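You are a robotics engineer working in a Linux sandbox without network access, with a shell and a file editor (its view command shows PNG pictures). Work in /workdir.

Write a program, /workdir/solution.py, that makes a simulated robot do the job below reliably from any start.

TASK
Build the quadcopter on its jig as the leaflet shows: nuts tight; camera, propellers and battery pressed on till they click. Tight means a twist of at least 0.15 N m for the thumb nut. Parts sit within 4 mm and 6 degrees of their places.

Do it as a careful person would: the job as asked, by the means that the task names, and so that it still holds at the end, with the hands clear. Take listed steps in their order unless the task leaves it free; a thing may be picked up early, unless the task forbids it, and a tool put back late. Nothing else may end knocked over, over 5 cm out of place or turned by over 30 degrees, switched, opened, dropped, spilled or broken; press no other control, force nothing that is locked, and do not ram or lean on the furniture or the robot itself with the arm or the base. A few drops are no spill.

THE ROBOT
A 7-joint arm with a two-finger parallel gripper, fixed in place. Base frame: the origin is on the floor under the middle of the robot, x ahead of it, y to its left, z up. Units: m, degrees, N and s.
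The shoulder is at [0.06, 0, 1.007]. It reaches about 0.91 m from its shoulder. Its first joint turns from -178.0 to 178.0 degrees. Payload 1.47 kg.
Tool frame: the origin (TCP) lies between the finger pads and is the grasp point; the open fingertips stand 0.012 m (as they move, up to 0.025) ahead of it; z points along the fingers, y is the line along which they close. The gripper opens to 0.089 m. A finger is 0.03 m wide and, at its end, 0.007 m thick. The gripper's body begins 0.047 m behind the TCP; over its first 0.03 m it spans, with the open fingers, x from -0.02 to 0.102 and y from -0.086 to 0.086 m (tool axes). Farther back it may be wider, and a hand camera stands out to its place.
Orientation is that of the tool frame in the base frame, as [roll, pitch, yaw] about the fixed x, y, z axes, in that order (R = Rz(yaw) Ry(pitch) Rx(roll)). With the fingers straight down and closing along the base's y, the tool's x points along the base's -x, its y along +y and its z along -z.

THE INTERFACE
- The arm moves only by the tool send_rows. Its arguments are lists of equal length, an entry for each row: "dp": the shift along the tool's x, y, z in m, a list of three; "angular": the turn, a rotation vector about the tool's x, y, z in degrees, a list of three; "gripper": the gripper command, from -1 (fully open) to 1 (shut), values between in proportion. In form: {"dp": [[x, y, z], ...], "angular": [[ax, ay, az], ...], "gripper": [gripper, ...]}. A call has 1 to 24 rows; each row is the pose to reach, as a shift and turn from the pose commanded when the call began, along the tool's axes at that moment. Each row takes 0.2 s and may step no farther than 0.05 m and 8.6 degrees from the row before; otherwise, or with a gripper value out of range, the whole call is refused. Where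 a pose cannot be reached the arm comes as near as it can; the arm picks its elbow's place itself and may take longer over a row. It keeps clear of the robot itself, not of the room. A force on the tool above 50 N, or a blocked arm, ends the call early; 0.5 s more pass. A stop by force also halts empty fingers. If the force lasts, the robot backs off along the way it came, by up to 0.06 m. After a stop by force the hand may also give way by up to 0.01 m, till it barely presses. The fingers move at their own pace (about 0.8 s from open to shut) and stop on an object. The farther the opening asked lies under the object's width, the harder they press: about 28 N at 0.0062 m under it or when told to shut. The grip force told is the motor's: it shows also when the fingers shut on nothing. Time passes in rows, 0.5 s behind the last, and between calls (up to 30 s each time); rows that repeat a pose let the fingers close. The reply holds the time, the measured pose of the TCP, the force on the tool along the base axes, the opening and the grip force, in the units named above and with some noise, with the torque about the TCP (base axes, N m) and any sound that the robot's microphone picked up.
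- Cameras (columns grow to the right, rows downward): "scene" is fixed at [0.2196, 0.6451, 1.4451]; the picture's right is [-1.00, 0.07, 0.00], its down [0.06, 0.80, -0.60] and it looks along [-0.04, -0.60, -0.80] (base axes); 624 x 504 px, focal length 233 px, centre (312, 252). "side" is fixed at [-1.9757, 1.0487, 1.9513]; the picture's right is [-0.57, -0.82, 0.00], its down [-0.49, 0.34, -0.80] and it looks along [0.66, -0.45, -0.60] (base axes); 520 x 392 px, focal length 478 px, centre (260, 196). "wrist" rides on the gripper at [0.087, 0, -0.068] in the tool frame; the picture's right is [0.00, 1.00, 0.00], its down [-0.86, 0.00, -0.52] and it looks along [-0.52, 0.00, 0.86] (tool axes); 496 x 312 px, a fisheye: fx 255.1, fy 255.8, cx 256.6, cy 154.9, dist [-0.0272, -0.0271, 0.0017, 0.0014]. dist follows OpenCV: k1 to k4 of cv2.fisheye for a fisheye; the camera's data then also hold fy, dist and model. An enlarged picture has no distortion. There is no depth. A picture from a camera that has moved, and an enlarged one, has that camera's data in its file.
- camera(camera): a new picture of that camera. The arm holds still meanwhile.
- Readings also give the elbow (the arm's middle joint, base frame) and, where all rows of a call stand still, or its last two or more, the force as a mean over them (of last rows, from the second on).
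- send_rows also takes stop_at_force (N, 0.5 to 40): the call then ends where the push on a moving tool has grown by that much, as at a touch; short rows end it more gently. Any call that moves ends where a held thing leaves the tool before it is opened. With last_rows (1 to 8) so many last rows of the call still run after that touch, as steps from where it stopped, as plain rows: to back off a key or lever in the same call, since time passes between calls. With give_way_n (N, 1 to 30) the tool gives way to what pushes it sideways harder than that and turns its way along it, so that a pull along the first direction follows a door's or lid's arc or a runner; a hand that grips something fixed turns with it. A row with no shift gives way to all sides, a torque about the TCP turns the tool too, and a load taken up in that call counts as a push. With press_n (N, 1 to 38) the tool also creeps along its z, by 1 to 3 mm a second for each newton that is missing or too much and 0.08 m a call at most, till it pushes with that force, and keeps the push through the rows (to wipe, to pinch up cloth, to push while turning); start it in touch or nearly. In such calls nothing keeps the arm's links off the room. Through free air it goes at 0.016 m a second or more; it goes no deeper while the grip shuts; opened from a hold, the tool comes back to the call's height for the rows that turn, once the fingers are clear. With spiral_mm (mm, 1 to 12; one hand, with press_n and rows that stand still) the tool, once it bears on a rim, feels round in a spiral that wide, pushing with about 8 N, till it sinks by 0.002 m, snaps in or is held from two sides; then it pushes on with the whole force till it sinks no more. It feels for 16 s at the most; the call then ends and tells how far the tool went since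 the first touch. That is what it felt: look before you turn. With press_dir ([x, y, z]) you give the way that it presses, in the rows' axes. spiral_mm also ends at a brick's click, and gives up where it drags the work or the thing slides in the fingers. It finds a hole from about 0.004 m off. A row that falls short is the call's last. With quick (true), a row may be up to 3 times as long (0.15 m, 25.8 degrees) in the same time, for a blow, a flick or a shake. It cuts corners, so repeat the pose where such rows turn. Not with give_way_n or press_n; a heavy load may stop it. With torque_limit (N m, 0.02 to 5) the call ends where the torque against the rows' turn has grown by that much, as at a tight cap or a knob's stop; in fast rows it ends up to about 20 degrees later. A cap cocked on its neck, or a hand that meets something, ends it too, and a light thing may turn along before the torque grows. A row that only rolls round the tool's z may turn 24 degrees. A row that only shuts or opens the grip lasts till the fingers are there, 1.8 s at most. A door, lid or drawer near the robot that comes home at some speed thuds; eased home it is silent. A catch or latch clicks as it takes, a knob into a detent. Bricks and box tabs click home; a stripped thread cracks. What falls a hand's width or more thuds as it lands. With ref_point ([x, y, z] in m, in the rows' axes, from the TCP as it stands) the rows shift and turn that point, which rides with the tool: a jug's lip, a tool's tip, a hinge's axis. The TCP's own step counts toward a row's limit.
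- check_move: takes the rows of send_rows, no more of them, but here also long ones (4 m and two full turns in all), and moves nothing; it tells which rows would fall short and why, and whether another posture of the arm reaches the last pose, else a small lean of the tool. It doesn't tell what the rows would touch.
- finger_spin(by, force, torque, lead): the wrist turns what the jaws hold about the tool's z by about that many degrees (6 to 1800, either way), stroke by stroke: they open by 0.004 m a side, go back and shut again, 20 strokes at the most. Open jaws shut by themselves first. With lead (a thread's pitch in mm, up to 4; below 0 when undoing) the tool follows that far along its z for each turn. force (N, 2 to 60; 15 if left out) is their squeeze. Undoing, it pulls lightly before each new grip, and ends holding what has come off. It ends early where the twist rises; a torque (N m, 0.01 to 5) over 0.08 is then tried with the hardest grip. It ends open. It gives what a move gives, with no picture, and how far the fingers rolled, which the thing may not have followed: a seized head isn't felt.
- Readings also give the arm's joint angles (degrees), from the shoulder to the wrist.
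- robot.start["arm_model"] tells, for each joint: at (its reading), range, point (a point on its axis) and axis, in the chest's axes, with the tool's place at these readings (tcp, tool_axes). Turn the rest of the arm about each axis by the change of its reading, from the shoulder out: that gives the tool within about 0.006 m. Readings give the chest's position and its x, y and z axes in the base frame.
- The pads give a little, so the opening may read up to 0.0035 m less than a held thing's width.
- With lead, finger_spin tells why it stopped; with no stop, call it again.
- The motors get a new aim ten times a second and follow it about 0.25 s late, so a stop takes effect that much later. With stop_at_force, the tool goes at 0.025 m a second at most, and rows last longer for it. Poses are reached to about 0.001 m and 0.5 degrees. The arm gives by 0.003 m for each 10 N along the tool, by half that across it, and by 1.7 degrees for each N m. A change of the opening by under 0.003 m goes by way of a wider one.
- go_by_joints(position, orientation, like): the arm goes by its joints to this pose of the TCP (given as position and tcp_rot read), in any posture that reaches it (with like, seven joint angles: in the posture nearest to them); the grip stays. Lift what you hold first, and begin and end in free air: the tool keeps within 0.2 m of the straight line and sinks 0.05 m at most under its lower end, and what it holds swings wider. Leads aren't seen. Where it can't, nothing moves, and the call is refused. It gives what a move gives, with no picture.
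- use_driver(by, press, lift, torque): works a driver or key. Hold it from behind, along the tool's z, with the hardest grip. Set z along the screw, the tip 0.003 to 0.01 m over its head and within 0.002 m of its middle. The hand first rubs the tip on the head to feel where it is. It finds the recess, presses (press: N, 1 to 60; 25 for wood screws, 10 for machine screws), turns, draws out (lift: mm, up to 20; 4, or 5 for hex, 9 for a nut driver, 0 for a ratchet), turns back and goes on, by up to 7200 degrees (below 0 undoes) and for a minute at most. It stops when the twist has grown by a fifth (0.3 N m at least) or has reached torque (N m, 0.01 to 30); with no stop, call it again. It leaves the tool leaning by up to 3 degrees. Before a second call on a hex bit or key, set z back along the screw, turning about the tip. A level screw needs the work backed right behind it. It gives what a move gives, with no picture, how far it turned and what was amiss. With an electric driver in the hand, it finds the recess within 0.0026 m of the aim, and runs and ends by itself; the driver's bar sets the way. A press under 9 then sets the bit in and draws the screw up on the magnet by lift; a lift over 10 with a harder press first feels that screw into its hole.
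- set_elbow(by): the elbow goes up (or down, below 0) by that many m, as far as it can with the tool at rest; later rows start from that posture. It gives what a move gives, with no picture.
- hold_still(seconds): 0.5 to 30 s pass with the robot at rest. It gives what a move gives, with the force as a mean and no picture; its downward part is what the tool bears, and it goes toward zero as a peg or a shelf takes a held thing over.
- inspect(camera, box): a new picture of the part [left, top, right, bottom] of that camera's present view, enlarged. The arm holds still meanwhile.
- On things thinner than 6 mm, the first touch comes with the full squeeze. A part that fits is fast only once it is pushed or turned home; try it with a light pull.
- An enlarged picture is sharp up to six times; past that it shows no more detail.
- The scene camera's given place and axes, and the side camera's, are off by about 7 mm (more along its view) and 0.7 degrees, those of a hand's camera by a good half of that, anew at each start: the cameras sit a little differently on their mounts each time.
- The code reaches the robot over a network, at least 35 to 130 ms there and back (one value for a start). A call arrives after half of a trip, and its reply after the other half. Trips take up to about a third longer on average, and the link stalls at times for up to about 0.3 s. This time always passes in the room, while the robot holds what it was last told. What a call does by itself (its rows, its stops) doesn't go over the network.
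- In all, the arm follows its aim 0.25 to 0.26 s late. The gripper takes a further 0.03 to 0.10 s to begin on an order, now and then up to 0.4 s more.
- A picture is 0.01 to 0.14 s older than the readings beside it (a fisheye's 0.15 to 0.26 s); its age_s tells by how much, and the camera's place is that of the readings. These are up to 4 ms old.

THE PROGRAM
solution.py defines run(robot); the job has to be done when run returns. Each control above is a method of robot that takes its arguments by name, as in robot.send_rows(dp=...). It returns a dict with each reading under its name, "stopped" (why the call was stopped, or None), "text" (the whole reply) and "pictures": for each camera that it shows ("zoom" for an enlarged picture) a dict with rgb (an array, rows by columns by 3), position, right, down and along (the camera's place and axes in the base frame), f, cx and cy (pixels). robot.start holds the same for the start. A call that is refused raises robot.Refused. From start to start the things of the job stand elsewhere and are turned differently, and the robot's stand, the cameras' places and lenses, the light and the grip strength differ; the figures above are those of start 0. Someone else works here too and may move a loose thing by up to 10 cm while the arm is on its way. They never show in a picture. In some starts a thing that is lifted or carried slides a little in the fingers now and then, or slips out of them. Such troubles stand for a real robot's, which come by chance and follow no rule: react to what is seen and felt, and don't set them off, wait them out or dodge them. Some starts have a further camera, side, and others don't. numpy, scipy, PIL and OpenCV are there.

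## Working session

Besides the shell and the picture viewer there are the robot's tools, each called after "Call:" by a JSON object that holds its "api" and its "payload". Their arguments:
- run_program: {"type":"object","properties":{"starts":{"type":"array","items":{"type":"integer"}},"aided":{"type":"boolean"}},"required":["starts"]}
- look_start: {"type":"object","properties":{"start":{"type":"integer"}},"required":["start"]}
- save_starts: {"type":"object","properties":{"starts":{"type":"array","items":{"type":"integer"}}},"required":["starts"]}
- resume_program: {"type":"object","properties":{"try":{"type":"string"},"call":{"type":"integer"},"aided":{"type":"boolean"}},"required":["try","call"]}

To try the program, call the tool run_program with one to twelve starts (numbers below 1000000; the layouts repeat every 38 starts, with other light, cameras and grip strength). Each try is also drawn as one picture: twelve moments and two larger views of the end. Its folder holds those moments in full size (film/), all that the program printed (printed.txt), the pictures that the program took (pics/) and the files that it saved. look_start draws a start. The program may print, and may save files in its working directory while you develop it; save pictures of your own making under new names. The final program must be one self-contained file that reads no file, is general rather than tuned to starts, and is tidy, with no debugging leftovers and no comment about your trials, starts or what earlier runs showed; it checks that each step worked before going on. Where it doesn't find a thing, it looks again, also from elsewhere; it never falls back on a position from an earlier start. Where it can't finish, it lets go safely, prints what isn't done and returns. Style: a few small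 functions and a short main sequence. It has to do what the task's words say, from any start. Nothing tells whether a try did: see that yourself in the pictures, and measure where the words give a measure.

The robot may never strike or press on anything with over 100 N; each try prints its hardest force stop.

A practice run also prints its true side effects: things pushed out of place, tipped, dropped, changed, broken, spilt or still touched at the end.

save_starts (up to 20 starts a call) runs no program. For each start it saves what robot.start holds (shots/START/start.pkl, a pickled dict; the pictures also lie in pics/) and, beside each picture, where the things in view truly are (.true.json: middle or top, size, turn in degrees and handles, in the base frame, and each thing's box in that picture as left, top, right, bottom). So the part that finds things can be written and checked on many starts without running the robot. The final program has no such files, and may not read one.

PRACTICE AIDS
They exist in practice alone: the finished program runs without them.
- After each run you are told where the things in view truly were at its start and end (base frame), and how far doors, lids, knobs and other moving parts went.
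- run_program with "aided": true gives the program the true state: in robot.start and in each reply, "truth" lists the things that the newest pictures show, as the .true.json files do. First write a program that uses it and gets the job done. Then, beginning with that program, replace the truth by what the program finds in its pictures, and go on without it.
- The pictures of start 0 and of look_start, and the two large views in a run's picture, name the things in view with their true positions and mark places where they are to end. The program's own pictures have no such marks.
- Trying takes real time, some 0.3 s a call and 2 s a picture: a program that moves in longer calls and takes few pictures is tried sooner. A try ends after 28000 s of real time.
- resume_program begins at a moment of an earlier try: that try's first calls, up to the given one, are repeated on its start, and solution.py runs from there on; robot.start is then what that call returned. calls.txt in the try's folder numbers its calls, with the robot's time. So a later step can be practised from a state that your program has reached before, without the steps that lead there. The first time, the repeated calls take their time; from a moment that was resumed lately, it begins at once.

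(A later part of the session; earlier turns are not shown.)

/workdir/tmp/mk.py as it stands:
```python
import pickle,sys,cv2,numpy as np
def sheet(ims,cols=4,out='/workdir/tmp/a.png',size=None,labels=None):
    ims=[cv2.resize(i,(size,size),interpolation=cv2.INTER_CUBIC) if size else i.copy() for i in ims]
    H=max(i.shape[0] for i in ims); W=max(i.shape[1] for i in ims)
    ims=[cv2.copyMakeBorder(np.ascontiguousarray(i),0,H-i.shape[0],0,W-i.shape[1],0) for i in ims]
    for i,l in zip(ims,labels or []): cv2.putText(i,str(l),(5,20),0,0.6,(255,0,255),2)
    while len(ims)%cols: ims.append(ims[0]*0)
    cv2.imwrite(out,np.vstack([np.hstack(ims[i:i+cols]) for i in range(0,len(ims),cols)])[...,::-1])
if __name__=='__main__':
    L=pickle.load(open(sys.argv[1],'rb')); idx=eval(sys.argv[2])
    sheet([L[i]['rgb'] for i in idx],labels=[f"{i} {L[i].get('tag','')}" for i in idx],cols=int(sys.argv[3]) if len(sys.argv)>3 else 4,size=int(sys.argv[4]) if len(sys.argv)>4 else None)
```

```bash
cd /workdir; cat src/g_hands.py src/h_job.py tmp/dev.py; cat tmp/ed.py tmp/sh.py
```

```text
# ---------------------------------------------------------------- looking

def viewpoints(point, distance, centred):
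    """Tool poses from which the hand camera sees the point at this distance, and its lines of sight."""
    offsets = [(0, -3)] if centred else itertools.product((-17, 0, 17), (-14, -3))
    heading, pitch, right, down = np.array([(h, p, *o) for o in offsets for h in ALL_ROUND for p in range(-20, 46, 8)], float).T
    tools = pointing_down(heading) @ pose(turn=np.outer(pitch, (0, 1, 0)))
    rays = unit(np.column_stack([np.tan(np.radians(right)), np.tan(np.radians(down)), np.ones(len(right))]))
    cameras = tools @ HAND_CAMERA
    rays = np.einsum("nij,nj->ni", cameras[:, :3, :3], rays)
    return shifted(tools, point - rays * distance - cameras[:, :3, 3]), rays


def angle_to(rays, way):
    return np.degrees(np.arccos(np.clip(rays @ way, -1, 1)))


class Eyes:
    """The hand camera, and the scene that it has found."""

    def __init__(self, arm):
        self.arm, self.scene = arm, None
        self.gains, self.correction = None, np.eye(4)

    def snap(self, point, half, holding=False):
        """A view of what lies within half of the point, from where the hand is."""
        camera = self.arm.T @ HAND_CAMERA
        picture = self.arm.picture(point + half * np.array([[a, b, 0] for a, b in CORNERS]) @ camera[:3, :3].T)
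        view = View(picture, white_balance(picture) if self.gains is None else self.gains, self.correction)
        view.in_front = [(finger_solids(self.arm.opening), self.arm.T)]
        if not holding:
            view.hidden |= view.mask(*view.in_front[0])
        return view

    def look(self, point, half, distance, slant=0, beside=None, roll=None, centred=False):
        """Go where the point is seen at this slant, or from beside another view, and take a view."""
        room = self.scene.room()
        tools, rays = viewpoints(point, distance, centred)
        fine, stretch, rolls = posture(tools)
        cost = (np.abs(rolls - (posture(self.arm.T)[2] if roll is None else roll)) / 6 + np.abs(angle_to(rays, -UP) - slant)
                + np.linalg.norm((tools - self.arm.T)[:, :3, 3], axis=1) / 45 + np.maximum(stretch - 600, 0) / 10)
        if beside:
            cost += 2 * np.abs(angle_to(rays, unit(point - beside.eye)) - 35)
        usable = np.flatnonzero(fine & (np.abs(rolls) < 165))
        usable = usable[room.wide.gap(tools[usable], np.vstack([BODY_POINTS, finger_points(FULL_OPEN)])) > 12]
        self.arm.aim_fingers(FULL_OPEN)
        for k in usable[np.argsort(cost[usable])][:8]:
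            if self.arm.route(tools[k], room):
                self.arm.travel(tools[k], room)
                return self.snap(point, half)
        return None

    def two_looks(self, point, half):
        distance = max(185, 1.9 * half)
        first = self.look(point, half, distance, 10) or self.look(point, half, 1.5 * distance, 20)
        return list(filter(None, [first, first and self.look(point, half, distance, 30, beside=first)]))

    def overview(self):
        """Find the jig from the fixed camera, go over it, and return its pose and a wide view of the bench."""
        for attempt in range(6):
            picture = self.arm.robot.camera(camera="scene")["pictures"]["scene"]
            jig, score = find_jig(View(picture, white_balance(picture)))
            if score < 0.5:
                jig, score = find_jig(self.snap(carry(self.arm.T @ HAND_CAMERA, (0, 0, 400)), 600))
            if score > 0.5:
                tools, rays = viewpoints(jig[:3, 3], 480, True)
                fine, _, rolls = posture(tools)
                self.arm.unfold(tools[np.argmin(angle_to(rays, -UP) + np.abs(rolls) / 6 + 999 * ~fine)])
                wide = self.snap(jig[:3, 3], 700)
                jig, score = find_jig(wide)
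                if score > 0.5:
                    self.gains = wide.gains
                    return jig, wide
            inward = (SHOULDER - self.arm.T[:3, 3]) * [0.15, 0.15, 0] * (attempt < 2)
            self.arm.line(shifted(self.arm.T, inward))
            self.arm.line(shifted(pointing_down(bearing(self.arm.T[:3, 3]) + 50 * attempt - 130), self.arm.T[:3, 3]), rest=2)
        raise Trouble("the jig was not found")

    def calibrate(self, wide):
        """Fit the jig and the camera's place on the hand to views from all round, and return them."""
        jig = self.scene.jig
        views = [self.look(jig.middle, 115, distance, slant, roll=roll, centred=True) for roll, slant, distance in
                 ((0, 5, 300), (-100, 25, 220), (-130, 45, 260), (-20, 40, 210), (70, 10, 215), (130, 40, 280))]
        views = list(filter(None, views))
        before = views[0].T.copy()
        jig.T, _ = refine(JIG.shape, jig.T, views, LEVEL, reaches=(30, 22, 16))
        jig.T, found = refine(JIG.shape, jig.T, views, LEVEL, reaches=(16, 12, 10, 7, 5, 4, 3, 3, 2, 2, 2), mount=5)
        if found < 0.3:
            raise Trouble("the jig could not be measured")
        self.correction = inv(before) @ views[0].T
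        wide.T[:] = wide.T @ self.correction
        return views

    def tiles(self):
        """Views that cover the bench around the jig."""
        spots = [carry(self.scene.jig.T, (x, y * way, 0)) for x, way in ((140, 1), (-30, -1), (-215, 1))
                 for y in range(-360, 361, 180)]
        return list(filter(None, [self.look(spot, 160, 330, centred=True) for spot in spots
                                  if self.scene.clear.under(spot) < self.scene.table + 50]))

    def survey(self):
        """Find the jig, the cards, the surroundings and the loose parts."""
        jig, wide = self.overview()
        self.scene = Scene(jig, [wide])
        views = self.calibrate(wide)[:1]
        self.scene = Scene(self.scene.jig.T, [wide])
        views += self.tiles()
        self.scene = Scene(self.scene.jig.T, [wide, *views])
        self.scene.update(views)
        self.scene.chart([wide, *views])
        self.scene.forget_clutter()

    def study(self, thing):
        """Measure the thing and its neighbours from close by; the views, or None if it is not there."""
        for _ in range(3):
            middle = thing.middle
            views = self.two_looks(middle, thing.shape.radius + 42)
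            self.scene.update(views, afresh=thing)
            if thing not in self.scene.things:
                return None
            if np.linalg.norm(thing.middle - middle) < 25:
                return views
        return None

    def find(self, kind, thing=None):
        """A loose part of this kind, freshly measured, and the views of it; looks round for it if need be."""
        for attempt in range(5):
            if thing not in self.scene.things:
                thing = min(self.scene.loose(kind), key=self.scene.burden, default=None)
            if thing:
                views = self.study(thing)
                if views:
                    return thing, views
                self.scene.update(self.two_looks(thing.middle, 150 + 10 * attempt))
            else:
                self.scene.update(self.tiles())
        raise Trouble(f"no {kind.name} was found")


# ---------------------------------------------------------------- handling

class Hands:
    """Picks parts up and puts them down, by eye and by touch."""

    def __init__(self, arm, eyes):
        self.arm, self.eyes = arm, eyes
        self.thing = self.held = None

    @property
    def scene(self):
        return self.eyes.scene

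    def feel_to(self, tool, force=4.0):
        """Go slowly to the tool pose or to a touch, and tell how much of the way is left."""
        self.arm.line(tool, step=1.6, stop_at_force=force)
        return (inv(self.arm.T) @ tool)[2, 3] / max(-tool[2, 2], 0.5)

    def pick(self, thing, grip, views):
        arm, scene = self.arm, self.scene
        arm.aim_fingers(grip.width + 2 * PLAY)
        arm.travel(thing.T @ grip.G @ at(z=-32), scene.room())
        if not scene.confirm(thing, views, self.eyes.snap(thing.middle, thing.shape.radius + 15)):
            raise Trouble(f"the {thing.kind.name} has moved")
        tool = thing.T @ grip.G
        if not arm.line(tool @ at(z=-14), step=5, stop_at_force=5):
            arm.trim(tool @ at(z=-14), 0.3)
        if self.feel_to(tool) > 2.5:
            arm.line(arm.T @ at(z=-30))
            raise Trouble(f"the fingers met something at the {thing.kind.name}")
        arm.fingers(0)
        if not -4.5 < arm.opening - grip.width < 2.5:
            self.let_go(grip.width)
            raise Trouble(f"the {thing.kind.name} was not caught")
        self.thing, self.held, self.width = thing, inv(arm.T) @ thing.T, arm.opening
        scene.things.remove(thing)
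        arm.line(shifted(arm.T, 12 * UP), step=4)

    def let_go(self, width):
        self.arm.fingers(max(width, self.arm.opening) + 2 * PLAY)
        self.arm.line(self.arm.T @ at(z=-14), step=5)
        self.arm.line(shifted(self.arm.T, 18 * UP), rest=1)
        self.thing = None

    def check_hold(self):
        if self.arm.opening < self.width - max(2.5, 0.2 * self.width) or self.arm.opening < 1:
            name, self.thing = self.thing.kind.name, None
            raise Trouble(f"the {name} slipped out of the fingers")

    def measure_held(self):
        """Measure how the part sits between the fingers."""
        shape, tool = self.thing.shape, self.arm.T
        view = self.eyes.snap(carry(tool @ self.held, shape.middle), shape.radius + 12, holding=True)
        pivot, expected = tool @ at(z=tip_reach(self.width) - 4), tool @ self.held
        T, found = refine(shape, expected, [view], (6, 0.6, 6, 3, 8, 1.5), pivot=pivot, reaches=(24, 16, 10, 7, 5, 3, 3))
        drift = self.thing.kind.apart(T, expected)
        spread = np.array([0.5, 0.3, 0.6, 1, 1, 0.5]) * max(1, 2 * drift)
        T, found = refine(shape, T, [view], spread, prior=expected, pivot=pivot, reaches=(4, 3, 2))
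        self.held = inv(tool) @ T
        return found

    def bring(self, goal, above):
        """Carry the part to stand still this far over its goal."""
        load = carry(self.held, self.thing.shape.skin)
        try:
            self.arm.travel(shifted(goal, above * UP) @ inv(self.held), self.scene.room(), load)
        finally:
            self.check_hold()
        self.measure_held()

    def set_down(self, goal):
        """Put the part down on a free place."""
        thing = self.thing
        self.bring(goal, 14)
        self.feel_to(shifted(goal, -3 * UP) @ inv(self.held), 2.5)
        thing.T = self.arm.T @ self.held
        self.let_go(self.width)
        self.scene.things.append(thing)

    def insert(self, goal, step, drop):
        """Lower the part into its seat; it stays in the fingers."""
        arm = self.arm
        self.bring(goal, step.guided + 7)
        for attempt in range(4):
            tool = goal @ inv(self.held)
            arm.line(shifted(tool, (step.guided + 3) * UP), rest=1)
            arm.trim(shifted(tool, (step.guided + 3) * UP), 0.15)
            self.feel_to(shifted(tool, (drop or -1.5) * UP))
            left = (arm.T @ self.held - goal)[2, 3] - drop
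            if left > step.snug:
                arm.rows([arm.T] * 2, press_n=10, spiral_mm=2.5 + attempt, press_dir=(-arm.T[2, :3]).tolist())
                left = (arm.T @ self.held - goal)[2, 3] - drop
            self.check_hold()
            if left <= step.snug:
                return
            arm.line(shifted(arm.T, ((step.guided + 7) - left - drop) * UP), step=4, rest=2)
            self.measure_held()
        raise Trouble(f"the {step.kind.name} does not go into its seat")


# ---------------------------------------------------------------- the job

class Job:
    """The leaflet's steps, and the clearing up that they need."""

    def __init__(self, robot):
        self.arm = Arm(robot)
        self.eyes = Eyes(self.arm)
        self.hands = Hands(self.arm, self.eyes)
        self.built = []

    @property
    def scene(self):
        return self.eyes.scene

    def seat(self, step):
        """Where the step's part belongs, going by the part that carries it."""
        if step.host is None:
            return self.scene.jig.T @ ON_JIG
        return self.built[step.host].T @ inv(STEPS[step.host].seat) @ step.seat

    def park(self, thing, views, depth=0):
        """Stand a loose part on a free place, or first one that keeps the fingers from it."""
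        upper = self.scene.lying_on(thing)
        if upper and depth < 3:
            return self.park(*self.eyes.find(upper.kind, upper), depth + 1)
        goals, costs = parking_places(thing, self.scene, self.scene.workplace())
        grip = best_grip(thing, goals, costs, self.scene.room(thing), Rule(drop=1))
        if grip:
            self.hands.pick(thing, grip, views)
            return self.hands.set_down(grip.goal)
        for other in self.scene.neighbours(thing) if depth < 3 else ():
            if best_grip(thing, goals, costs, self.scene.room(thing, other), Rule(drop=1)):
                return self.park(*self.eyes.find(other.kind, other), depth + 1)
        raise Trouble(f"the fingers cannot get at the {thing.kind.name}")

    def clear_jig(self):
        for _ in range(14):
            thing = next(iter(self.scene.in_the_way()), None)
            if not thing:
                return
            try:
                thing, views = self.eyes.find(thing.kind, thing)
                if thing in self.scene.in_the_way():
                    self.park(thing, views)
            except Trouble as trouble:
                print(trouble)

    def fit(self, step):
        """Try to bring the step's part to its seat; it may only get as far as a better place to take it from."""
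        thing, views = self.eyes.find(step.kind)
        goals = self.seat(step) @ step.kind.twins
        rule = Rule(step.drop, on_axis=step.fix == "screw")
        grip = best_grip(thing, goals, np.zeros(len(goals)), self.scene.room(thing), rule)
        if self.scene.lying_on(thing) or not grip or (grip.merit < 0 and not thing.parked):
            self.park(thing, views)
            thing.parked = True
            return False
        self.hands.pick(thing, grip, views)
        self.hands.insert(grip.goal, step, grip.drop)
        if step.fix == "click":
            self.arm.rows([self.arm.T] * 12, press_n=25, press_dir=(-self.arm.T[2, :3]).tolist())
        if step.fix == "screw":
            for _ in range(2):
                self.arm.note(self.arm.robot.finger_spin(by=1800, force=20, torque=0.2, lead=1.0))
        self.hands.let_go(grip.width)
        thing.T, thing.loose = grip.goal, False
        views = self.eyes.two_looks(thing.middle, thing.shape.radius + 15)
        thing.T, found = refine(thing.shape, thing.T, views, (2, 2, 2, 1, 1, 3), self.scene.around(thing))
        self.scene.things.append(thing)
        self.built.append(thing)
        return True

    def do(self, step):
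        for _ in range(6):
            try:
                if self.fit(step):
                    return
            except Trouble as trouble:
                print(trouble)
                if self.hands.thing:
                    raise
        raise Trouble(f"the {step.kind.name} could not be fitted")


def run(robot):
    job = Job(robot)
    job.eyes.survey()
    job.clear_jig()
    for step in STEPS:
        job.do(step)
# ---- development logging
import sys,pickle,time,base64,zlib,traceback,resource,builtins
np.set_printoptions(precision=2,suppress=True,linewidth=200)
KINDS={k.name:k for k in [JIG,*CARDS,*SEARCH_ORDER]}
class D: calls=0; t=0; pics=0; log=None; job=None; truth=None; sheet=[]; n=0; limit=5; t0=time.time(); views=[]
def log(*a): builtins.print('%4d %6.1f'%(D.calls,D.t),*a,file=D.log,flush=True)
def print(*a):
    log('!!',*a); builtins.print(D.calls,*a); D.n+=1
    if D.n>D.limit: raise KeyboardInterrupt
class Spy:
    def __init__(s,r): s.r=r; s.start=r.start; s.Refused=r.Refused
    def __getattr__(s,name):
        def f(**k):
            try: r=getattr(s.r,name)(**k)
            except Exception as e: log('REFUSED',name,e); raise
            D.calls+=1; D.t=r.get('time_s',D.t); o={a:b for a,b in k.items() if a not in('dp','angular','gripper')}
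            if r.get('truth'): D.truth=r['truth']
            if name in('inspect','camera'): D.pics+=1; return r
            extra=[l for l in r['text'].splitlines() if not re.match(r'(time_s|position|tcp_rot|ft_force|moment|opening|grip_force|joint angles|elbow|chest|joints allow|mean force)',l)]
            log('  .',name[:9],len(k.get('dp',())),o if name!='go_by_joints' else '','z%.1f'%(r['position'][2]*1000),'F',r['ft_force'],'o%.1f'%(r['opening']*1000),'g%.0f'%r['grip_force'],r['stopped'] or '',' | '.join(extra)[:400])
            return r
        return f
def ps(T): return '%s %s'%(T[:3,3].round(2),turn_of(T).round(1))
def over(v,items,label):
    im=(255*(v.rgb/255.)**.7).astype(np.uint8)
    for sh,T in items:
        k,out,ci,co=sh.outline(carry(inv(T),v.eye))
        for u in v.project(sh.points[k],T)[::2]:
            if abs(u).max()<5000: cv2.circle(im,(int(u[0]*16),int(u[1]*16)),10,(0,255,0),-1,cv2.LINE_AA,4)
    cv2.putText(im,'%d %s'%(v.index,label),(4,16),0,.55,(255,0,255),2); cv2.imwrite('v%03d.jpg'%v.index,im[...,::-1],[1,88])
def wrapm(cls,name,after=None,before=None):
    f=getattr(cls,name)
    def g(s,*a,**k):
        b=before(s,*a,**k) if before else None; r=f(s,*a,**k)
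        if after: after(s,r,b,*a,**k)
        return r
    setattr(cls,name,g)
def things_of(sc): return [(t.kind.name,t.T.copy(),t.loose,t.parked) for t in sc.things]
def _pic(s,r,b,*a): D.last=r
wrapm(Arm,'picture',_pic)
def _snap(s,v,b,*a,**k):
    v.index=D.pics; D.view=v; p=dict(D.last); p['rgb']=cv2.imencode('.png',p['rgb'])[1]
    h=D.job.hands
    pickle.dump(dict(picture=p,gains=v.gains,correction=s.correction,tool=s.arm.T,opening=s.arm.opening,things=things_of(s.scene) if s.scene else [],held=(h.thing.kind.name,h.held) if h.thing else None,call=D.calls),open('p%03d.pkl'%v.index,'wb'))
wrapm(Eyes,'snap',_snap)
def tru(t):
    tr=D.truth['things'] if isinstance(D.truth,dict) else D.truth
    if not tr: return ''
    x=min(tr,key=lambda x:np.linalg.norm(np.array(x['centre'])*1000-t.middle)); d=np.array(x['centre'])*1000-t.middle
    return 'TRUE d%s t%s'%(d.round(1),x.get('tilt')) if np.linalg.norm(d)<20 else ''
def desc(t): return '%s fit%.2f at%s t%.0f %s'%(t.kind.name,getattr(t,'fit',0),carry(inv(D.job.scene.jig.T),t.middle).round(),tilt_of(t.T),tru(t))
def _upd(s,r,b,views,*a,**k):
    for v in views: over(v,[(t.shape,t.T) for t in s.things if t.kind not in CARDS and v.shows(t.skin).any()],'update')
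    now=set(s.things)
    for t in now-set(b): log('   + found',desc(t))
    for t in set(b)-now: log('   - lost',desc(t))
wrapm(Scene,'update',_upd,lambda s,*a,**k:list(s.things))
wrapm(Eyes,'find',lambda s,r,b,*a:log('find',desc(r[0]),[v.index for v in r[1]]))
wrapm(Eyes,'calibrate',lambda s,r,b,*a:(log('calibrated',ps(s.correction),ps(s.scene.jig.T)),[over(v,[(JIG.shape,s.scene.jig.T)],'cal') for v in r]))
wrapm(Scene,'confirm',lambda s,r,b,t,vs,v:(log('confirm',r,v.index,ps(inv(b)@t.T)),over(v,[(t.shape,t.T)],'confirm')),lambda s,t,*a:t.T.copy())
def gs(g):
    h,l=heading_and_lean(g.G); pl=(pose(turn=(0,0,-h))@pose(l))[:3,3]
    return 'w%.0f m%.2f drop%.1f pitch%.0f roll%.0f tip%s'%(g.width,g.merit,g.drop,pl[1],pl[0],carry(g.G,(0,0,tip_reach(g.width))).round(1))
wrapm(Hands,'pick',None,lambda s,t,g,*a:log('pick',t.kind.name,gs(g),'to',carry(inv(s.scene.jig.T),g.goal[:3,3]).round()))
wrapm(Hands,'measure_held',lambda s,r,b,*a:(log('held',D.view.index,r,ps(inv(b)@s.held)),over(D.view,[(s.thing.shape,s.arm.T@s.held)],'held')),lambda s,*a:s.held.copy())
wrapm(Hands,'insert',lambda s,r,b,goal,*a:log('inserted',ps(inv(goal)@s.arm.T@s.held)))
wrapm(Hands,'feel_to',lambda s,r,b,*a:log('   left %.1f'%r))
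def save(job,name):
    sc=job.scene
    pickle.dump(dict(call=D.calls,things=things_of(sc),built=[sc.things.index(t) for t in job.built],gains=job.eyes.gains,correction=job.eyes.correction,frame=sc.backdrop.frame,
      heights=sc.backdrop.heights.astype(np.int16),clear=sc.clear.heights.astype(np.int16),grip=job.arm.grip),open(name,'wb'))
def _do(s,step): log('==== STEP',len(s.built),step.kind.name,'real %.0f cpu %.0f mem %.0f'%(time.time()-D.t0,time.process_time(),resource.getrusage(0).ru_maxrss/1e3)); save(s,'state%02d.pkl'%len(s.built))
def _done(s,r,b,step):
    t=s.built[-1]; log('BUILT',t.kind.name,min((ps(inv(s.seat(step)@W)@t.T) for W in sorted(t.kind.twins,key=lambda W:np.abs(s.seat(step)@W-t.T).sum())[:1])),tru(t)); over(D.view,[(t.shape,t.T)],'built')
wrapm(Job,'do',_done,_do)
wrapm(Job,'clear_jig',None,lambda s:(log('==== CLEAR',[desc(t) for t in s.scene.in_the_way()]),save(s,'stateC.pkl')))
def _init(s,r,b,*a): D.job=s
wrapm(Job,'__init__',_init)
def restore(robot):
    st=pickle.loads(zlib.decompress(base64.b64decode(STATE))); job=Job(robot); sc=Scene.__new__(Scene); sc.things=[]
    for n,T,l,p in st['things']: t=Thing(KINDS[n],T,l); t.parked=p; sc.things.append(t)
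    sc.jig=sc.things[0]; sc.table=sc.jig.T[2,3]-8; sc.backdrop=Relief(st['frame'],st['heights'].astype(np.float32)); sc.clear=Relief(st['frame'],st['clear'].astype(np.float32)); sc.bare=Relief(st['frame'],0*sc.clear.heights)
    job.eyes.scene,job.eyes.gains,job.eyes.correction=sc,st['gains'],st['correction']; job.built=[sc.things[k] for k in st['built']]; job.arm.grip=st['grip']; D.calls=st['call']; return job
def resumed(job):
    if not job.built: job.clear_jig()
    for step in STEPS[len(job.built):]: job.do(step)
_run=run
def run(robot):
    D.log=open('out.txt','w'); robot=Spy(robot); D.truth=robot.start.get('truth')
    try: resumed(restore(robot)) if STATE else _run(robot)
    except (Exception,KeyboardInterrupt): log(traceback.format_exc()); builtins.print(traceback.format_exc()[-120:])
    log('END real %.0f cpu %.0f'%(time.time()-D.t0,time.process_time()))
def sub(p,a,b):
    p='/workdir/src/'+p+'.py' if '/' not in p else p
    s=open(p).read(); assert s.count(a)==1,(p,s.count(a),a); open(p,'w').write(s.replace(a,b))
def func(p,name,new):
    """replace a def (top-level or method) by new text"""
    import ast
    p='/workdir/src/'+p+'.py'; s=open(p).read(); L=s.split('\n')
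    n=[n for n in ast.walk(ast.parse(s)) if isinstance(n,(ast.FunctionDef,ast.ClassDef)) and n.name==name]; assert len(n)==1,(name,len(n)); n=n[0]
    a=min([n.lineno]+[d.lineno for d in n.decorator_list])-1
    L[a:n.end_lineno]=new.strip('\n').split('\n') if new.strip() else []
    open(p,'w').write('\n'.join(L))
import sys,cv2,glob
from mk import sheet
d=sys.argv[1] if '/' in sys.argv[1] else '/workdir/runs/'+sys.argv[1]
ims=[cv2.imread(f'{d}/v{i:03d}.jpg') for i in eval(sys.argv[2])]
sheet([i[...,::-1] for i in ims if i is not None],int(sys.argv[3]) if len(sys.argv)>3 else 4,size=int(sys.argv[4]) if len(sys.argv)>4 else None)
```

```bash
cd /workdir; ls runs tmp shots | head -150
```

```text
runs:
002_start1
003_start2
004_start2
005_start0
006_start2
006_start5
007_start2
007_start3
008_start0
008_start1
008_start10
008_start11
008_start2
008_start3
008_start4
008_start5
008_start6
008_start7
008_start8
008_start9
009_start2
009_start4
009_start5
010_start2
011_start2
012_start2
012_start4

shots:
0
1
10
11
12
13
14
15
16
17
18
19
2
3
4
5
6
7
8
9

tmp:
a.png
b.png
base.py
cal.pkl
cal_old.pkl
collect.py
dev.py
ed.py
far.py
h.py
j2.png
j3.png
j5.png
jig0.pkl
jig0b.pkl
leaf.png
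lib.py
m0.png
m1.png
m1.py
m2.png
m2.py
m3.png
m3.py
m4.png
m4.py
meas.py
mk.py
mont.py
ortho.py
pf.py
plates.pkl
ps.txt
scene0.pkl
scene1.pkl
sh.py
st.py
stitch.py
t1.py
t2.py
t3.py
t4.py
t5.py
t6.py
t7.py
t8.py
t9.py
tr.py
u1.py
u2.py
u3.py
u4.py
u5.py
u6.py
u7.py
w.py
x1.py
x2.py
```

View /workdir/tmp/leaf.png

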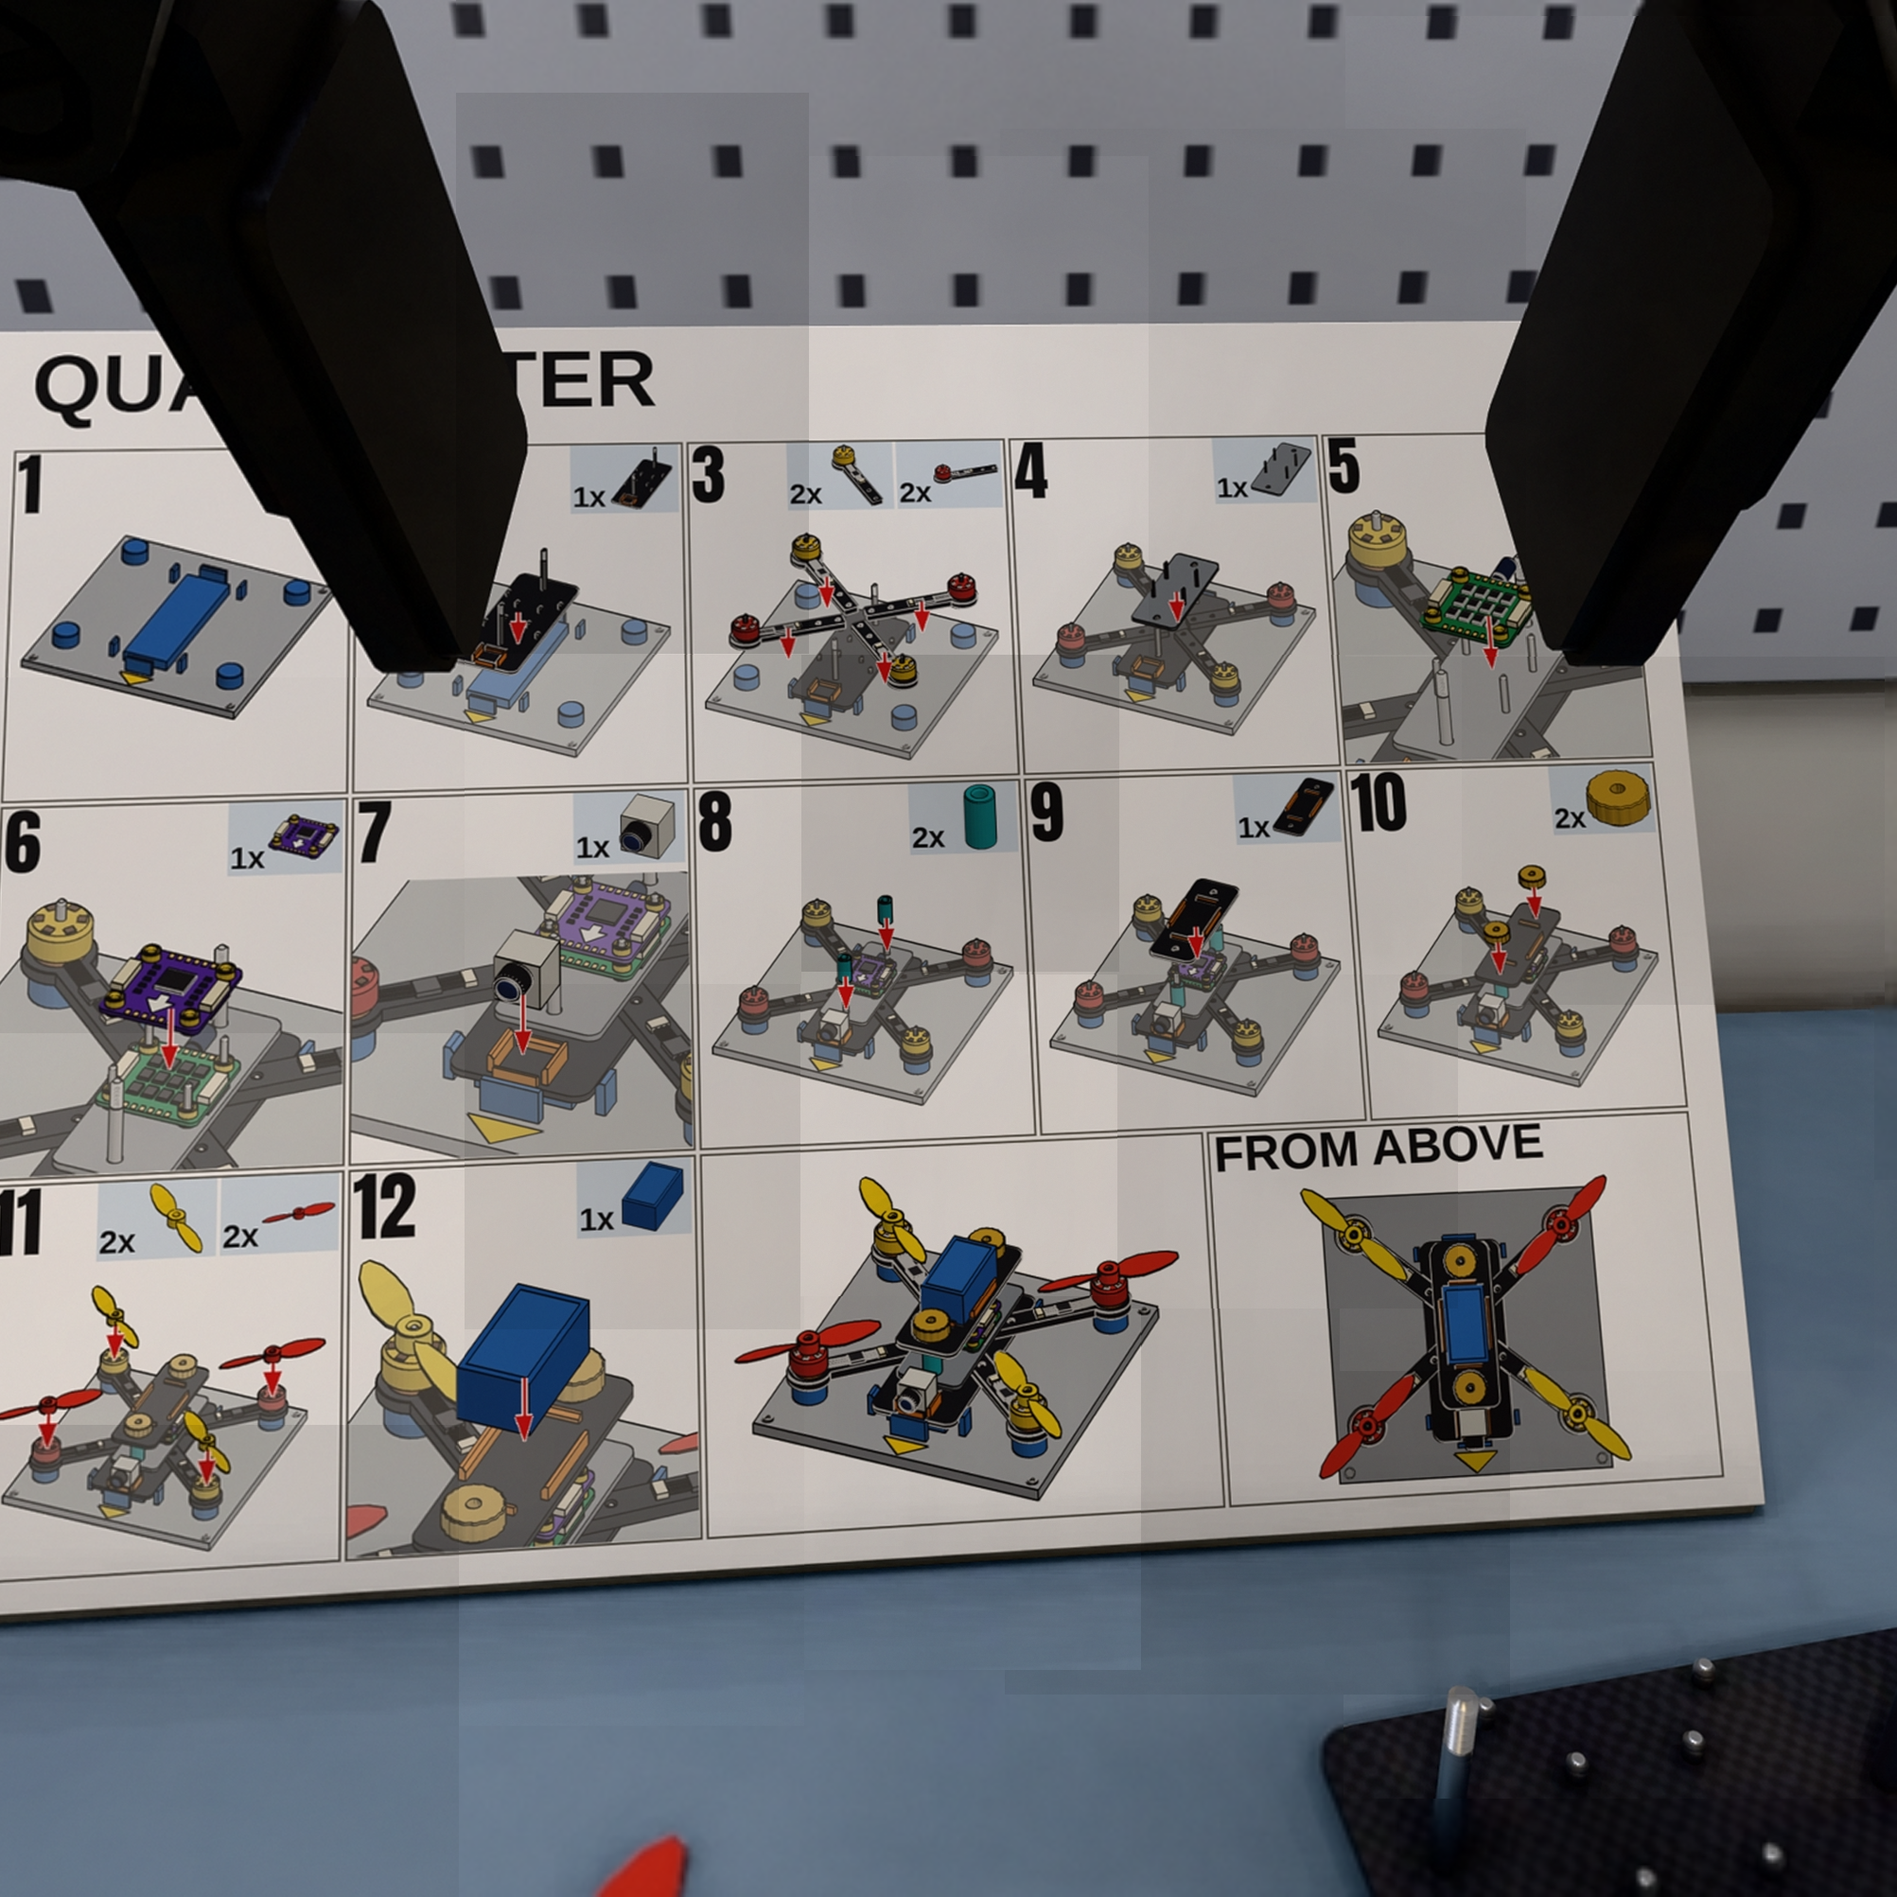

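```bash
cd /workdir; cat tmp/x1.py tmp/x2.py; head -c 5000 runs/011_start2/out.txt; echo; tail -40 runs/009_start4/out.txt | cut -c1-260
```

```text
def _run(robot):
    job=Job(robot); eyes,arm=job.eyes,job.arm
    jig,wide=eyes.overview(); eyes.scene=Scene(jig,[wide]); eyes.calibrate(wide); J=eyes.scene.jig
    rec=[]
    def shot(tag):
        v=eyes.snap(J.middle,100); T,f=refine(JIG.shape,J.T,[v],(5,5,5,2,2,2),reaches=(7,5,3,2,2))
        d=carry(inv(v.T),carry(T,(0,0,5)))-carry(inv(v.T),carry(J.T,(0,0,5)))
        log('SHOT',tag,v.index,'camframe',d,'turn',turn_of(inv(J.T)@T),'tcp',ps(inv(A)@arm.T),arm.reply['joint angles'],D.last.get('age_s'))
    A=shifted(pointing_down(bearing(J.middle-SHOULDER)+20),J.middle+[0,0,120]); room=eyes.scene.room()
    arm.travel(A,room); shot('arrive'); shot('again')
    for t in (1,3): arm.note(robot.hold_still(seconds=t)); shot('hold%d'%t)
    for k in range(3): arm.rows([arm.T]*2); log('ZERO',ps(inv(A)@arm.T))
    for ax in range(3):
        for d in (.2,.2,.5,.5,1,-.2,-.2,-.5,-.5,-1):
            B=arm.T.copy(); arm.rows([B@pose(np.eye(3)[ax]*d)]*2); log('STEP',ax,d,ps(inv(B)@arm.T),'abs',ps(inv(A)@arm.T))
    for k in range(8): arm.line(A,rest=1); log('TRIM',ps(inv(A)@arm.T))
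    for sh,tu in (((40,0,0),(0,0,0)),((-40,0,0),(0,0,0)),((0,40,0),(0,0,0)),((0,-40,0),(0,0,0)),((0,0,30),(0,0,0)),((0,0,-40),(0,0,0)),((0,0,0),(0,0,30)),((0,0,0),(0,0,-30)),((0,0,0),(0,15,0)),((0,0,0),(0,-15,0)),((0,0,0),(15,0,0)),((0,0,0),(-15,0,0))):
        arm.line(A@pose(sh,tu),rest=1); arm.line(A,rest=2); shot((sh,tu))
    B=A@pose((0,0,40)); arm.line(A,rest=2)
    for k in range(1,14): arm.rows([A@at(z=2*k-1),A@at(z=2*k)]); log('DOWN',ps(inv(A)@arm.T))
    log(arm.reply['text'])
def _run(robot):
    job=Job(robot); eyes,arm=job.eyes,job.arm
    jig,wide=eyes.overview(); eyes.scene=Scene(jig,[wide]); eyes.calibrate(wide); J=eyes.scene.jig
    rec=[]; room=eyes.scene.room(); rng=np.random.default_rng(1); poses=[]
    while len(poses)<36:
        d=rng.uniform(170,330); tools,rays=viewpoints(J.middle,d,False); k=rng.integers(len(tools)); fine,st,r=posture(tools[k])
        if fine and abs(r)<165 and angle_to(rays[k],-UP)<50 and room.wide.gap(tools[k:k+1],np.vstack([BODY_POINTS,finger_points(89)]))[0]>40: poses.append((float(r),tools[k]))
    poses=sorted(poses[:18],key=lambda p:-p[0])+sorted(poses[18:],key=lambda p:p[0])
    for r,T in poses:
        if not arm.route(T,room): continue
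        arm.travel(T,room); v=eyes.snap(J.middle,100); T,f=refine(JIG.shape,J.T,[v],(15,15,15,4,4,4),reaches=(9,7,5,3,3,2,2))
        rec.append(dict(index=v.index,seen=inv(v.T)@T,cam=v.T@inv(eyes.correction),tool=arm.T,q=arm.reply['joint angles'],f=f,elbow=arm.reply['elbow']))
    pickle.dump((rec,J.T,eyes.correction,robot.start['arm_model']),open('rec.pkl','wb'))
   2    1.7   . send_rows 3 {} z1131.2 F [-0.2, 0.2, 0.7] o88.5 g0  
   3    4.9   . go_by_joi 0  z1130.5 F [0.7, 0.1, -0.9] o88.5 g0  
   4    6.0   . send_rows 3 {} z1131.7 F [0.4, -0.1, -0.9] o88.5 g0  
   6    9.1   . send_rows 9 {} z950.6 F [0.3, -0.1, 0.0] o88.5 g0  
   8   13.2   . send_rows 17 {} z875.0 F [0.0, 1.7, 0.4] o88.5 g0  
  10   16.6   . send_rows 13 {} z885.7 F [0.0, -0.3, 0.0] o88.5 g0  
  12   21.7   . send_rows 22 {} z860.6 F [0.5, 0.6, -0.2] o88.5 g0  
  13   22.5   . send_rows 1 {} z859.2 F [-0.4, 0.0, -0.5] o88.5 g0  
  15   25.8   . send_rows 13 {} z867.1 F [-0.5, -0.1, 0.5] o88.5 g0  
  17   30.3   . send_rows 19 {} z912.6 F [0.5, -0.1, -0.4] o88.5 g0  
  18   30.3 calibrated [ 1.88 -2.78 -4.6 ] [-0.   0.3  0.2] [463.75 327.89 748.56] [   0.    0. -135.]
  19   36.0   . send_rows 22 {} z873.4 F [-0.5, 0.1, 0.0] o88.5 g0  
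  20   37.6   . send_rows 5 {} z872.6 F [0.0, -0.7, -0.2] o88.5 g0  
  21   37.6 SHOT arrive 9 camframe [-0.12 -0.1  -0.49] turn [0.08 0.05 0.01] tcp [ 0.49 -0.07 -0.69] [-0.1  0.  -0.4] [27.8, 14.9, 11.9, 114.9, -4.0, 50.5, -17.5] 0.172
  22   37.6 SHOT again 10 camframe [-0.2  -0.08 -0.48] turn [0.08 0.06 0.03] tcp [ 0.49 -0.07 -0.69] [-0.1  0.  -0.4] [27.8, 14.9, 11.9, 114.9, -4.0, 50.5, -17.5] 0.166
  23   39.5   . hold_stil 0 {'seconds': 1} z872.7 F [-1.0, 0.6, 0.7] o88.5 g0  
  24   39.5 SHOT hold1 11 camframe [-0.18 -0.05 -0.43] turn [0.08 0.06 0.03] tcp [ 0.41 -0.02 -0.79] [-0.1  0.  -0.4] [27.8, 14.9, 11.9, 114.9, -4.0, 50.5, -17.5] 0.157
  25   43.2   . hold_stil 0 {'seconds': 3} z872.7 F [0.9, -0.3, -0.1] o88.5 g0  
  26   43.2 SHOT hold3 12 camframe [-0.18 -0.05 -0.4 ] turn [0.09 0.05 0.03] tcp [ 0.49 -0.07 -0.79] [-0.1  0.  -0.4] [27.8, 14.9, 11.9, 114.9, -4.0, 50.5, -17.5] 0.162
  27   44.3   . send_rows 2 {} z872.7 F [0.2, -0.2, -0.1] o88.5 g0  
  27   44.3 ZERO [ 0.49 -0.07 -0.79] [-0.1  0.  -0.4]
  28   45.3   . send_rows 2 {} z872.7 F [0.1, -0.1, -0.2] o88.5 g0  
  28   45.3 ZERO [ 0.49 -0.07 -0.79] [-0.1  0.  -0.4]
  29   46.2   . send_rows 2 {} z872.7 F [0.1, -0.1, 0.2] o88.5 g0  
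  29   46.2 ZERO [ 0.49 -0.07 -0.79] [-0.1  0.  -0.4]
  30   47.2   . send_rows 2 {} z872.7 F [-0.5, 0.4, -0.5] o88.5 g0  
  30   47.2 STEP 0 0.2 [-0.09  0.05  0.  ] [-0.  0. -0.] abs [ 0.41 -0.02 -0.79] [-0.1  0.  -0.4]
  31   48.2   . send_rows 2 {} z872.7 F [-0.9, -0.3, -0.4] o88.5 g0  
  31   48.2 STEP 0 0.2 [ 0.09 -0.05 -0.  ] [-0.  0. -0.] abs [ 0.49 -0.07 -0.79] [-0.1  0.  -0.4]
  32   49.1   . send_rows 2 {} z872.7 F [-0.6, 0.8, 0.6] o88.5 g0  
  32   49.1 STEP 0 0.5 [-0.09  0.05  0.  ] [-0.  0. -0.] abs [ 0.41 -0.02 -0.79] [-0.1  0.  -0.4]
  33   50.1   . send_rows 2 {} z872.6 F [-1.4, 0.5, 0.0] o88.5 g0  
  33   50.1 STEP 0 0.5 [ 0.67 -0.63  0.1 ] [-0.  0. -0.] abs [ 1.07 -0.65 -0.69] [-0.1  0.  -0.4]
  34   51.1   . send_rows 2 {} z872.7 F [0.3, 0.0, 1.1] o88.5 g0  
  34   51.1 STEP 0 1 [ 1.48 -0.06 -0.1 ] [-0.  0. -0.] abs [ 2.55 -0.72 -0.79] [-0.1  0.  -0.4]
  35   52.0   . send_rows 2 {} z872.8 F [0.1, -0.4, 0.1] o88.5 g0  
  35   52.0 STEP 0 -0.2 [-0.14 -0.03 -0.1 ] [-0.  0. -0.] abs [ 2.41 -0.76 -0.89] [-0.1  0.  -0.4]
  36   53.0   . send_rows 2 {} z872.8 F [0.0, 0.2, -0.1] o88.5 g0  
  36   53.0 STEP 0 -0.2 [0.05 0.09 0.  ] [-0.  0. -0.] abs [ 2.46 -0.67 -0.89] [-0.1  0.  -0.4]
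  37   54.0   . send_rows 2 {} z872.7 F [0.2, -0.9, -0.3] o88.5 g0  
  37   54.0 STEP 0 -0.5 [-0.05 -0.09  0.1 ] [-0.  0. -0.] abs [ 2.41 -0.76 -0.79] [-0.1  0.  -0.4]
  38   54.9   . send_rows 2 {} z872.8 F [0.0, 0.0, -0.1] o88.5 g0  
  38   54.9 STEP 0 -0.5 [ 0.05  0.09 -0.1 ] [-0.  0. -0.] abs [ 2.46 -0.67 -0.89] [-0.1  0.  -0.4]
  39   55.9   . send_rows 2 {} z872.6 F [1.0, 0.5, 0.1] o88.5 g0  
  39   55.9 STEP 0 -1 [-1.68 -0.29  0.2 ] [-0.  0. -0.] abs [ 0.78 -0.94 -0.69] [-0.1  0.  -0.4]
  40   56.8   . send_rows 2 {} z871.7 F [-0.9, -0.1, -0.4] o88.5 g0  
  40   56.8 STEP 1 0.2 [0.1  0.17 0.9 ] [-0.  0. -0.] abs [ 0.89 -0.77  0.21] [-0.1  0.  -0.4]
  41   57.8   . send_rows 2 {} z871.7 F [0.8, 0.3, 0.2] o88.5 g0  
  41   57.8 STEP 1 0.2 [-0.81  0.6   0.  ] [ 0.  -0.   0.1] abs [ 0.08 -0.17  0.21] [-0.1  0.  -0.3]
  42   58.8   . send_rows 2 {} z871.7 F [0.1, 0.1, 0.6] o88.5 g0  
  42   58.8 STEP 1 0.5 [-0. -0.  0.] [-0.   0.  -0.1] abs [ 0.08 -0.17  0.21] [-0.1  0.  -0.4]
  43   59.7   . send_rows 2 {} z872.6 F [0.2, -0.6, -0.6] o88.5 g0  
  43   59.7 STEP 1 0.5 [ 0.6   0.81 -0.9 ] [ 0.  -0.   0.1] abs [ 0.68  0.63 -0.69] [-0.1  0.  -0.3]
  44   60.7   . send_rows 2 {} z872.4 F [0.2, -0.8, -1.1] o88.5 g0  
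  44   60.7 STEP 1 1 [-0.52  1.47  0.2 ] [ 0. -0. -0.] abs [ 0.17  2.11 -0.49] [-0.1  0.  -0.3]
  45   61.8   . send_rows 2 {} z872.4 F [1.2, 0.2, 0.2] o88.5 g0  
  45   61.8 STEP 1 -0.2 [ 0.03 -0.14 -0.  ] [-0.   0.  -0.1] abs [ 0.2   1.97 -0.49] [-0.1  0.  -0.4]
  46   62.8   . send_rows 2 {} z872.4 F [-0.5, -0.1, -0.4] o88.5 g0  
  46   62.8 STEP 1 -0.2 [-0.46 -0.77 -0.  ] [-0.  0. -0.] abs [-0.26  1.2  -0.49] [-0.1  0.  -0.4]
  47   63.8   . send_rows 2 {} z872.4
 711 1166.3   . send_rows 16 {} z976.9 F [-0.4, 0.4, 0.0] o89.0 g0  mean force: [-0.43, 0.41, -0.07] | joints allow a turn about the tool's z of: [70.0, -210.0]
 712 1167.3   . set_elbow 0 {'by': 0.3} z977.0 F [0.6, -0.4, 1.1] o89.0 g0  out of reach, approached as far as the arm can: row 1
 713 1168.5   . send_rows 3 {} z977.2 F [-0.6, 0.5, 0.6] o89.0 g0  mean force: [0.33, -0.51, 0.2] | joints allow a turn about the tool's z of: [20.0, -210.0]
 715 1171.0   . send_rows 9 {} z976.7 F [0.5, 1.1, 0.2] o89.0 g0  mean force: [-0.09, -0.75, -0.02] | joints allow a turn about the tool's z of: [230.0, -210.0]
 717 1173.3   . send_rows 8 {} z976.7 F [-0.8, 0.2, 0.7] o89.0 g0  mean force: [-0.06, -0.57, -0.2] | joints allow a turn about the tool's z of: [180.0, -210.0]
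 719 1175.6   . send_rows 8 {} z977.1 F [-0.1, -0.5, -0.3] o89.0 g0  mean force: [0.38, -0.11, 0.11] | joints allow a turn about the tool's z of: [220.0, -170.0]
 721 1177.8   . send_rows 8 {} z976.2 F [0.1, -0.3, -0.1] o89.0 g0  mean force: [-0.01, 0.37, -0.19] | joints allow a turn about the tool's z of: [200.0, -210.0]
 723 1180.1   . send_rows 8 {} z977.3 F [-1.5, -0.2, -0.1] o89.0 g0  mean force: [-0.04, 0.33, 0.36] | joints allow a turn about the tool's z of: [230.0, -220.0]
 725 1187.3   . send_rows 16 {} z968.1 F [-0.2, 1.0, -0.5] o89.0 g0  mean force: [0.4, -0.14, 0.14] | joints allow a turn about the tool's z of: [280.0, -80.0]
 727 1189.6   . send_rows 8 {} z976.6 F [0.4, -0.7, 0.3] o89.0 g0  mean force: [-0.16, -0.26, -0.03] | joints allow a turn about the tool's z of: [280.0, -80.0]
 729 1192.2   . send_rows 9 {} z977.9 F [-0.5, 0.1, 0.8] o89.0 g0  mean force: [-0.11, -0.41, 0.2] | joints allow a turn about the tool's z of: [270.0, -90.0]
 731 1195.5   . send_rows 13 {} z977.3 F [-0.6, -0.3, 0.0] o89.0 g0  mean force: [-0.04, -0.11, 0.04] | joints allow a turn about the tool's z of: [210.0, -180.0]
 733 1201.1   . send_rows 16 {} z975.3 F [0.3, -0.2, 0.1] o89.0 g0  mean force: [-0.23, 0.37, -0.17] | joints allow a turn about the tool's z of: [70.0, -210.0]
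 734 1202.2   . set_elbow 0 {'by': 0.3} z975.5 F [-0.5, 0.5, 0.0] o89.0 g0  out of reach, approached as far as the arm can: row 1
 735 1203.3   . send_rows 3 {} z977.1 F [0.1, -0.5, 0.5] o89.0 g0  mean force: [0.15, 0.04, 0.0] | joints allow a turn about the tool's z of: [20.0, -210.0]
 737 1205.8   . send_rows 9 {} z976.3 F [-0.4, 0.2, 0.3] o89.0 g0  mean force: [0.26, -0.64, 0.2] | joints allow a turn about the tool's z of: [230.0, -210.0]
 739 1208.1   . send_rows 8 {} z977.5 F [-0.2, -0.2, 0.4] o89.0 g0  mean force: [-0.02, -0.46, 0.06] | joints allow a turn about the tool's z of: [180.0, -210.0]
 741 1210.4   . send_rows 8 {} z976.0 F [0.1, 0.6, 0.0] o89.0 g0  mean force: [0.6, -0.06, -0.24] | joints allow a turn about the tool's z of: [220.0, -170.0]
 743 1212.7   . send_rows 8 {} z976.2 F [-0.5, -0.5, -1.4] o89.0 g0  mean force: [0.06, 0.56, -0.08] | joints allow a turn about the tool's z of: [200.0, -210.0]
 745 1215.0   . send_rows 8 {} z977.4 F [0.8, 0.8, 0.2] o89.0 g0  mean force: [-0.28, 0.39, -0.19] | joints allow a turn about the tool's z of: [230.0, -220.0]
 747 1222.2   . send_rows 16 {} z968.8 F [0.6, -0.5, 0.5] o89.0 g0  mean force: [0.35, 0.32, 0.15] | joints allow a turn about the tool's z of: [280.0, -70.0]
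 749 1224.5   . send_rows 8 {} z977.3 F [0.3, -0.7, 0.6] o89.0 g0  mean force: [0.06, -0.42, 0.07] | joints allow a turn about the tool's z of: [280.0, -80.0]
 751 1227.0   . send_rows 9 {} z977.5 F [1.3, -0.2, 0.0] o89.0 g0  mean force: [0.1, -0.3, 0.04] | joints allow a turn about the tool's z of: [270.0, -90.0]
 753 1230.3   . send_rows 13 {} z977.0 F [-0.4, 0.0, 0.2] o89.0 g0  mean force: [-0.22, -0.16, 0.0] | joints allow a turn about the tool's z of: [210.0, -180.0]
 754 1230.3 !! no yellow motor arm was found
 754 1230.3 Traceback (most recent call last):
  File "solution.py", line 1661, in run
    try: resumed(restore(robot)) if STATE else _run(robot)
                                               ~~~~^^^^^^^
  File "solution.py", line 1571, in run
    job.do(step)
    ~~~~~~^^^^^^
  File "solution.py", line 1605, in g
    b=before(s,*a,**k) if before else None; r=f(s,*a,**k)
                                              ~^^^^^^^^^^
  File "solution.py", line 1563, in do
    raise Trouble(f"the {step.kind.name} could not be fitted")
<run_path>.Trouble: the yellow motor arm could not be fitted

 754 1230.3 END real 1224 cpu 237
```

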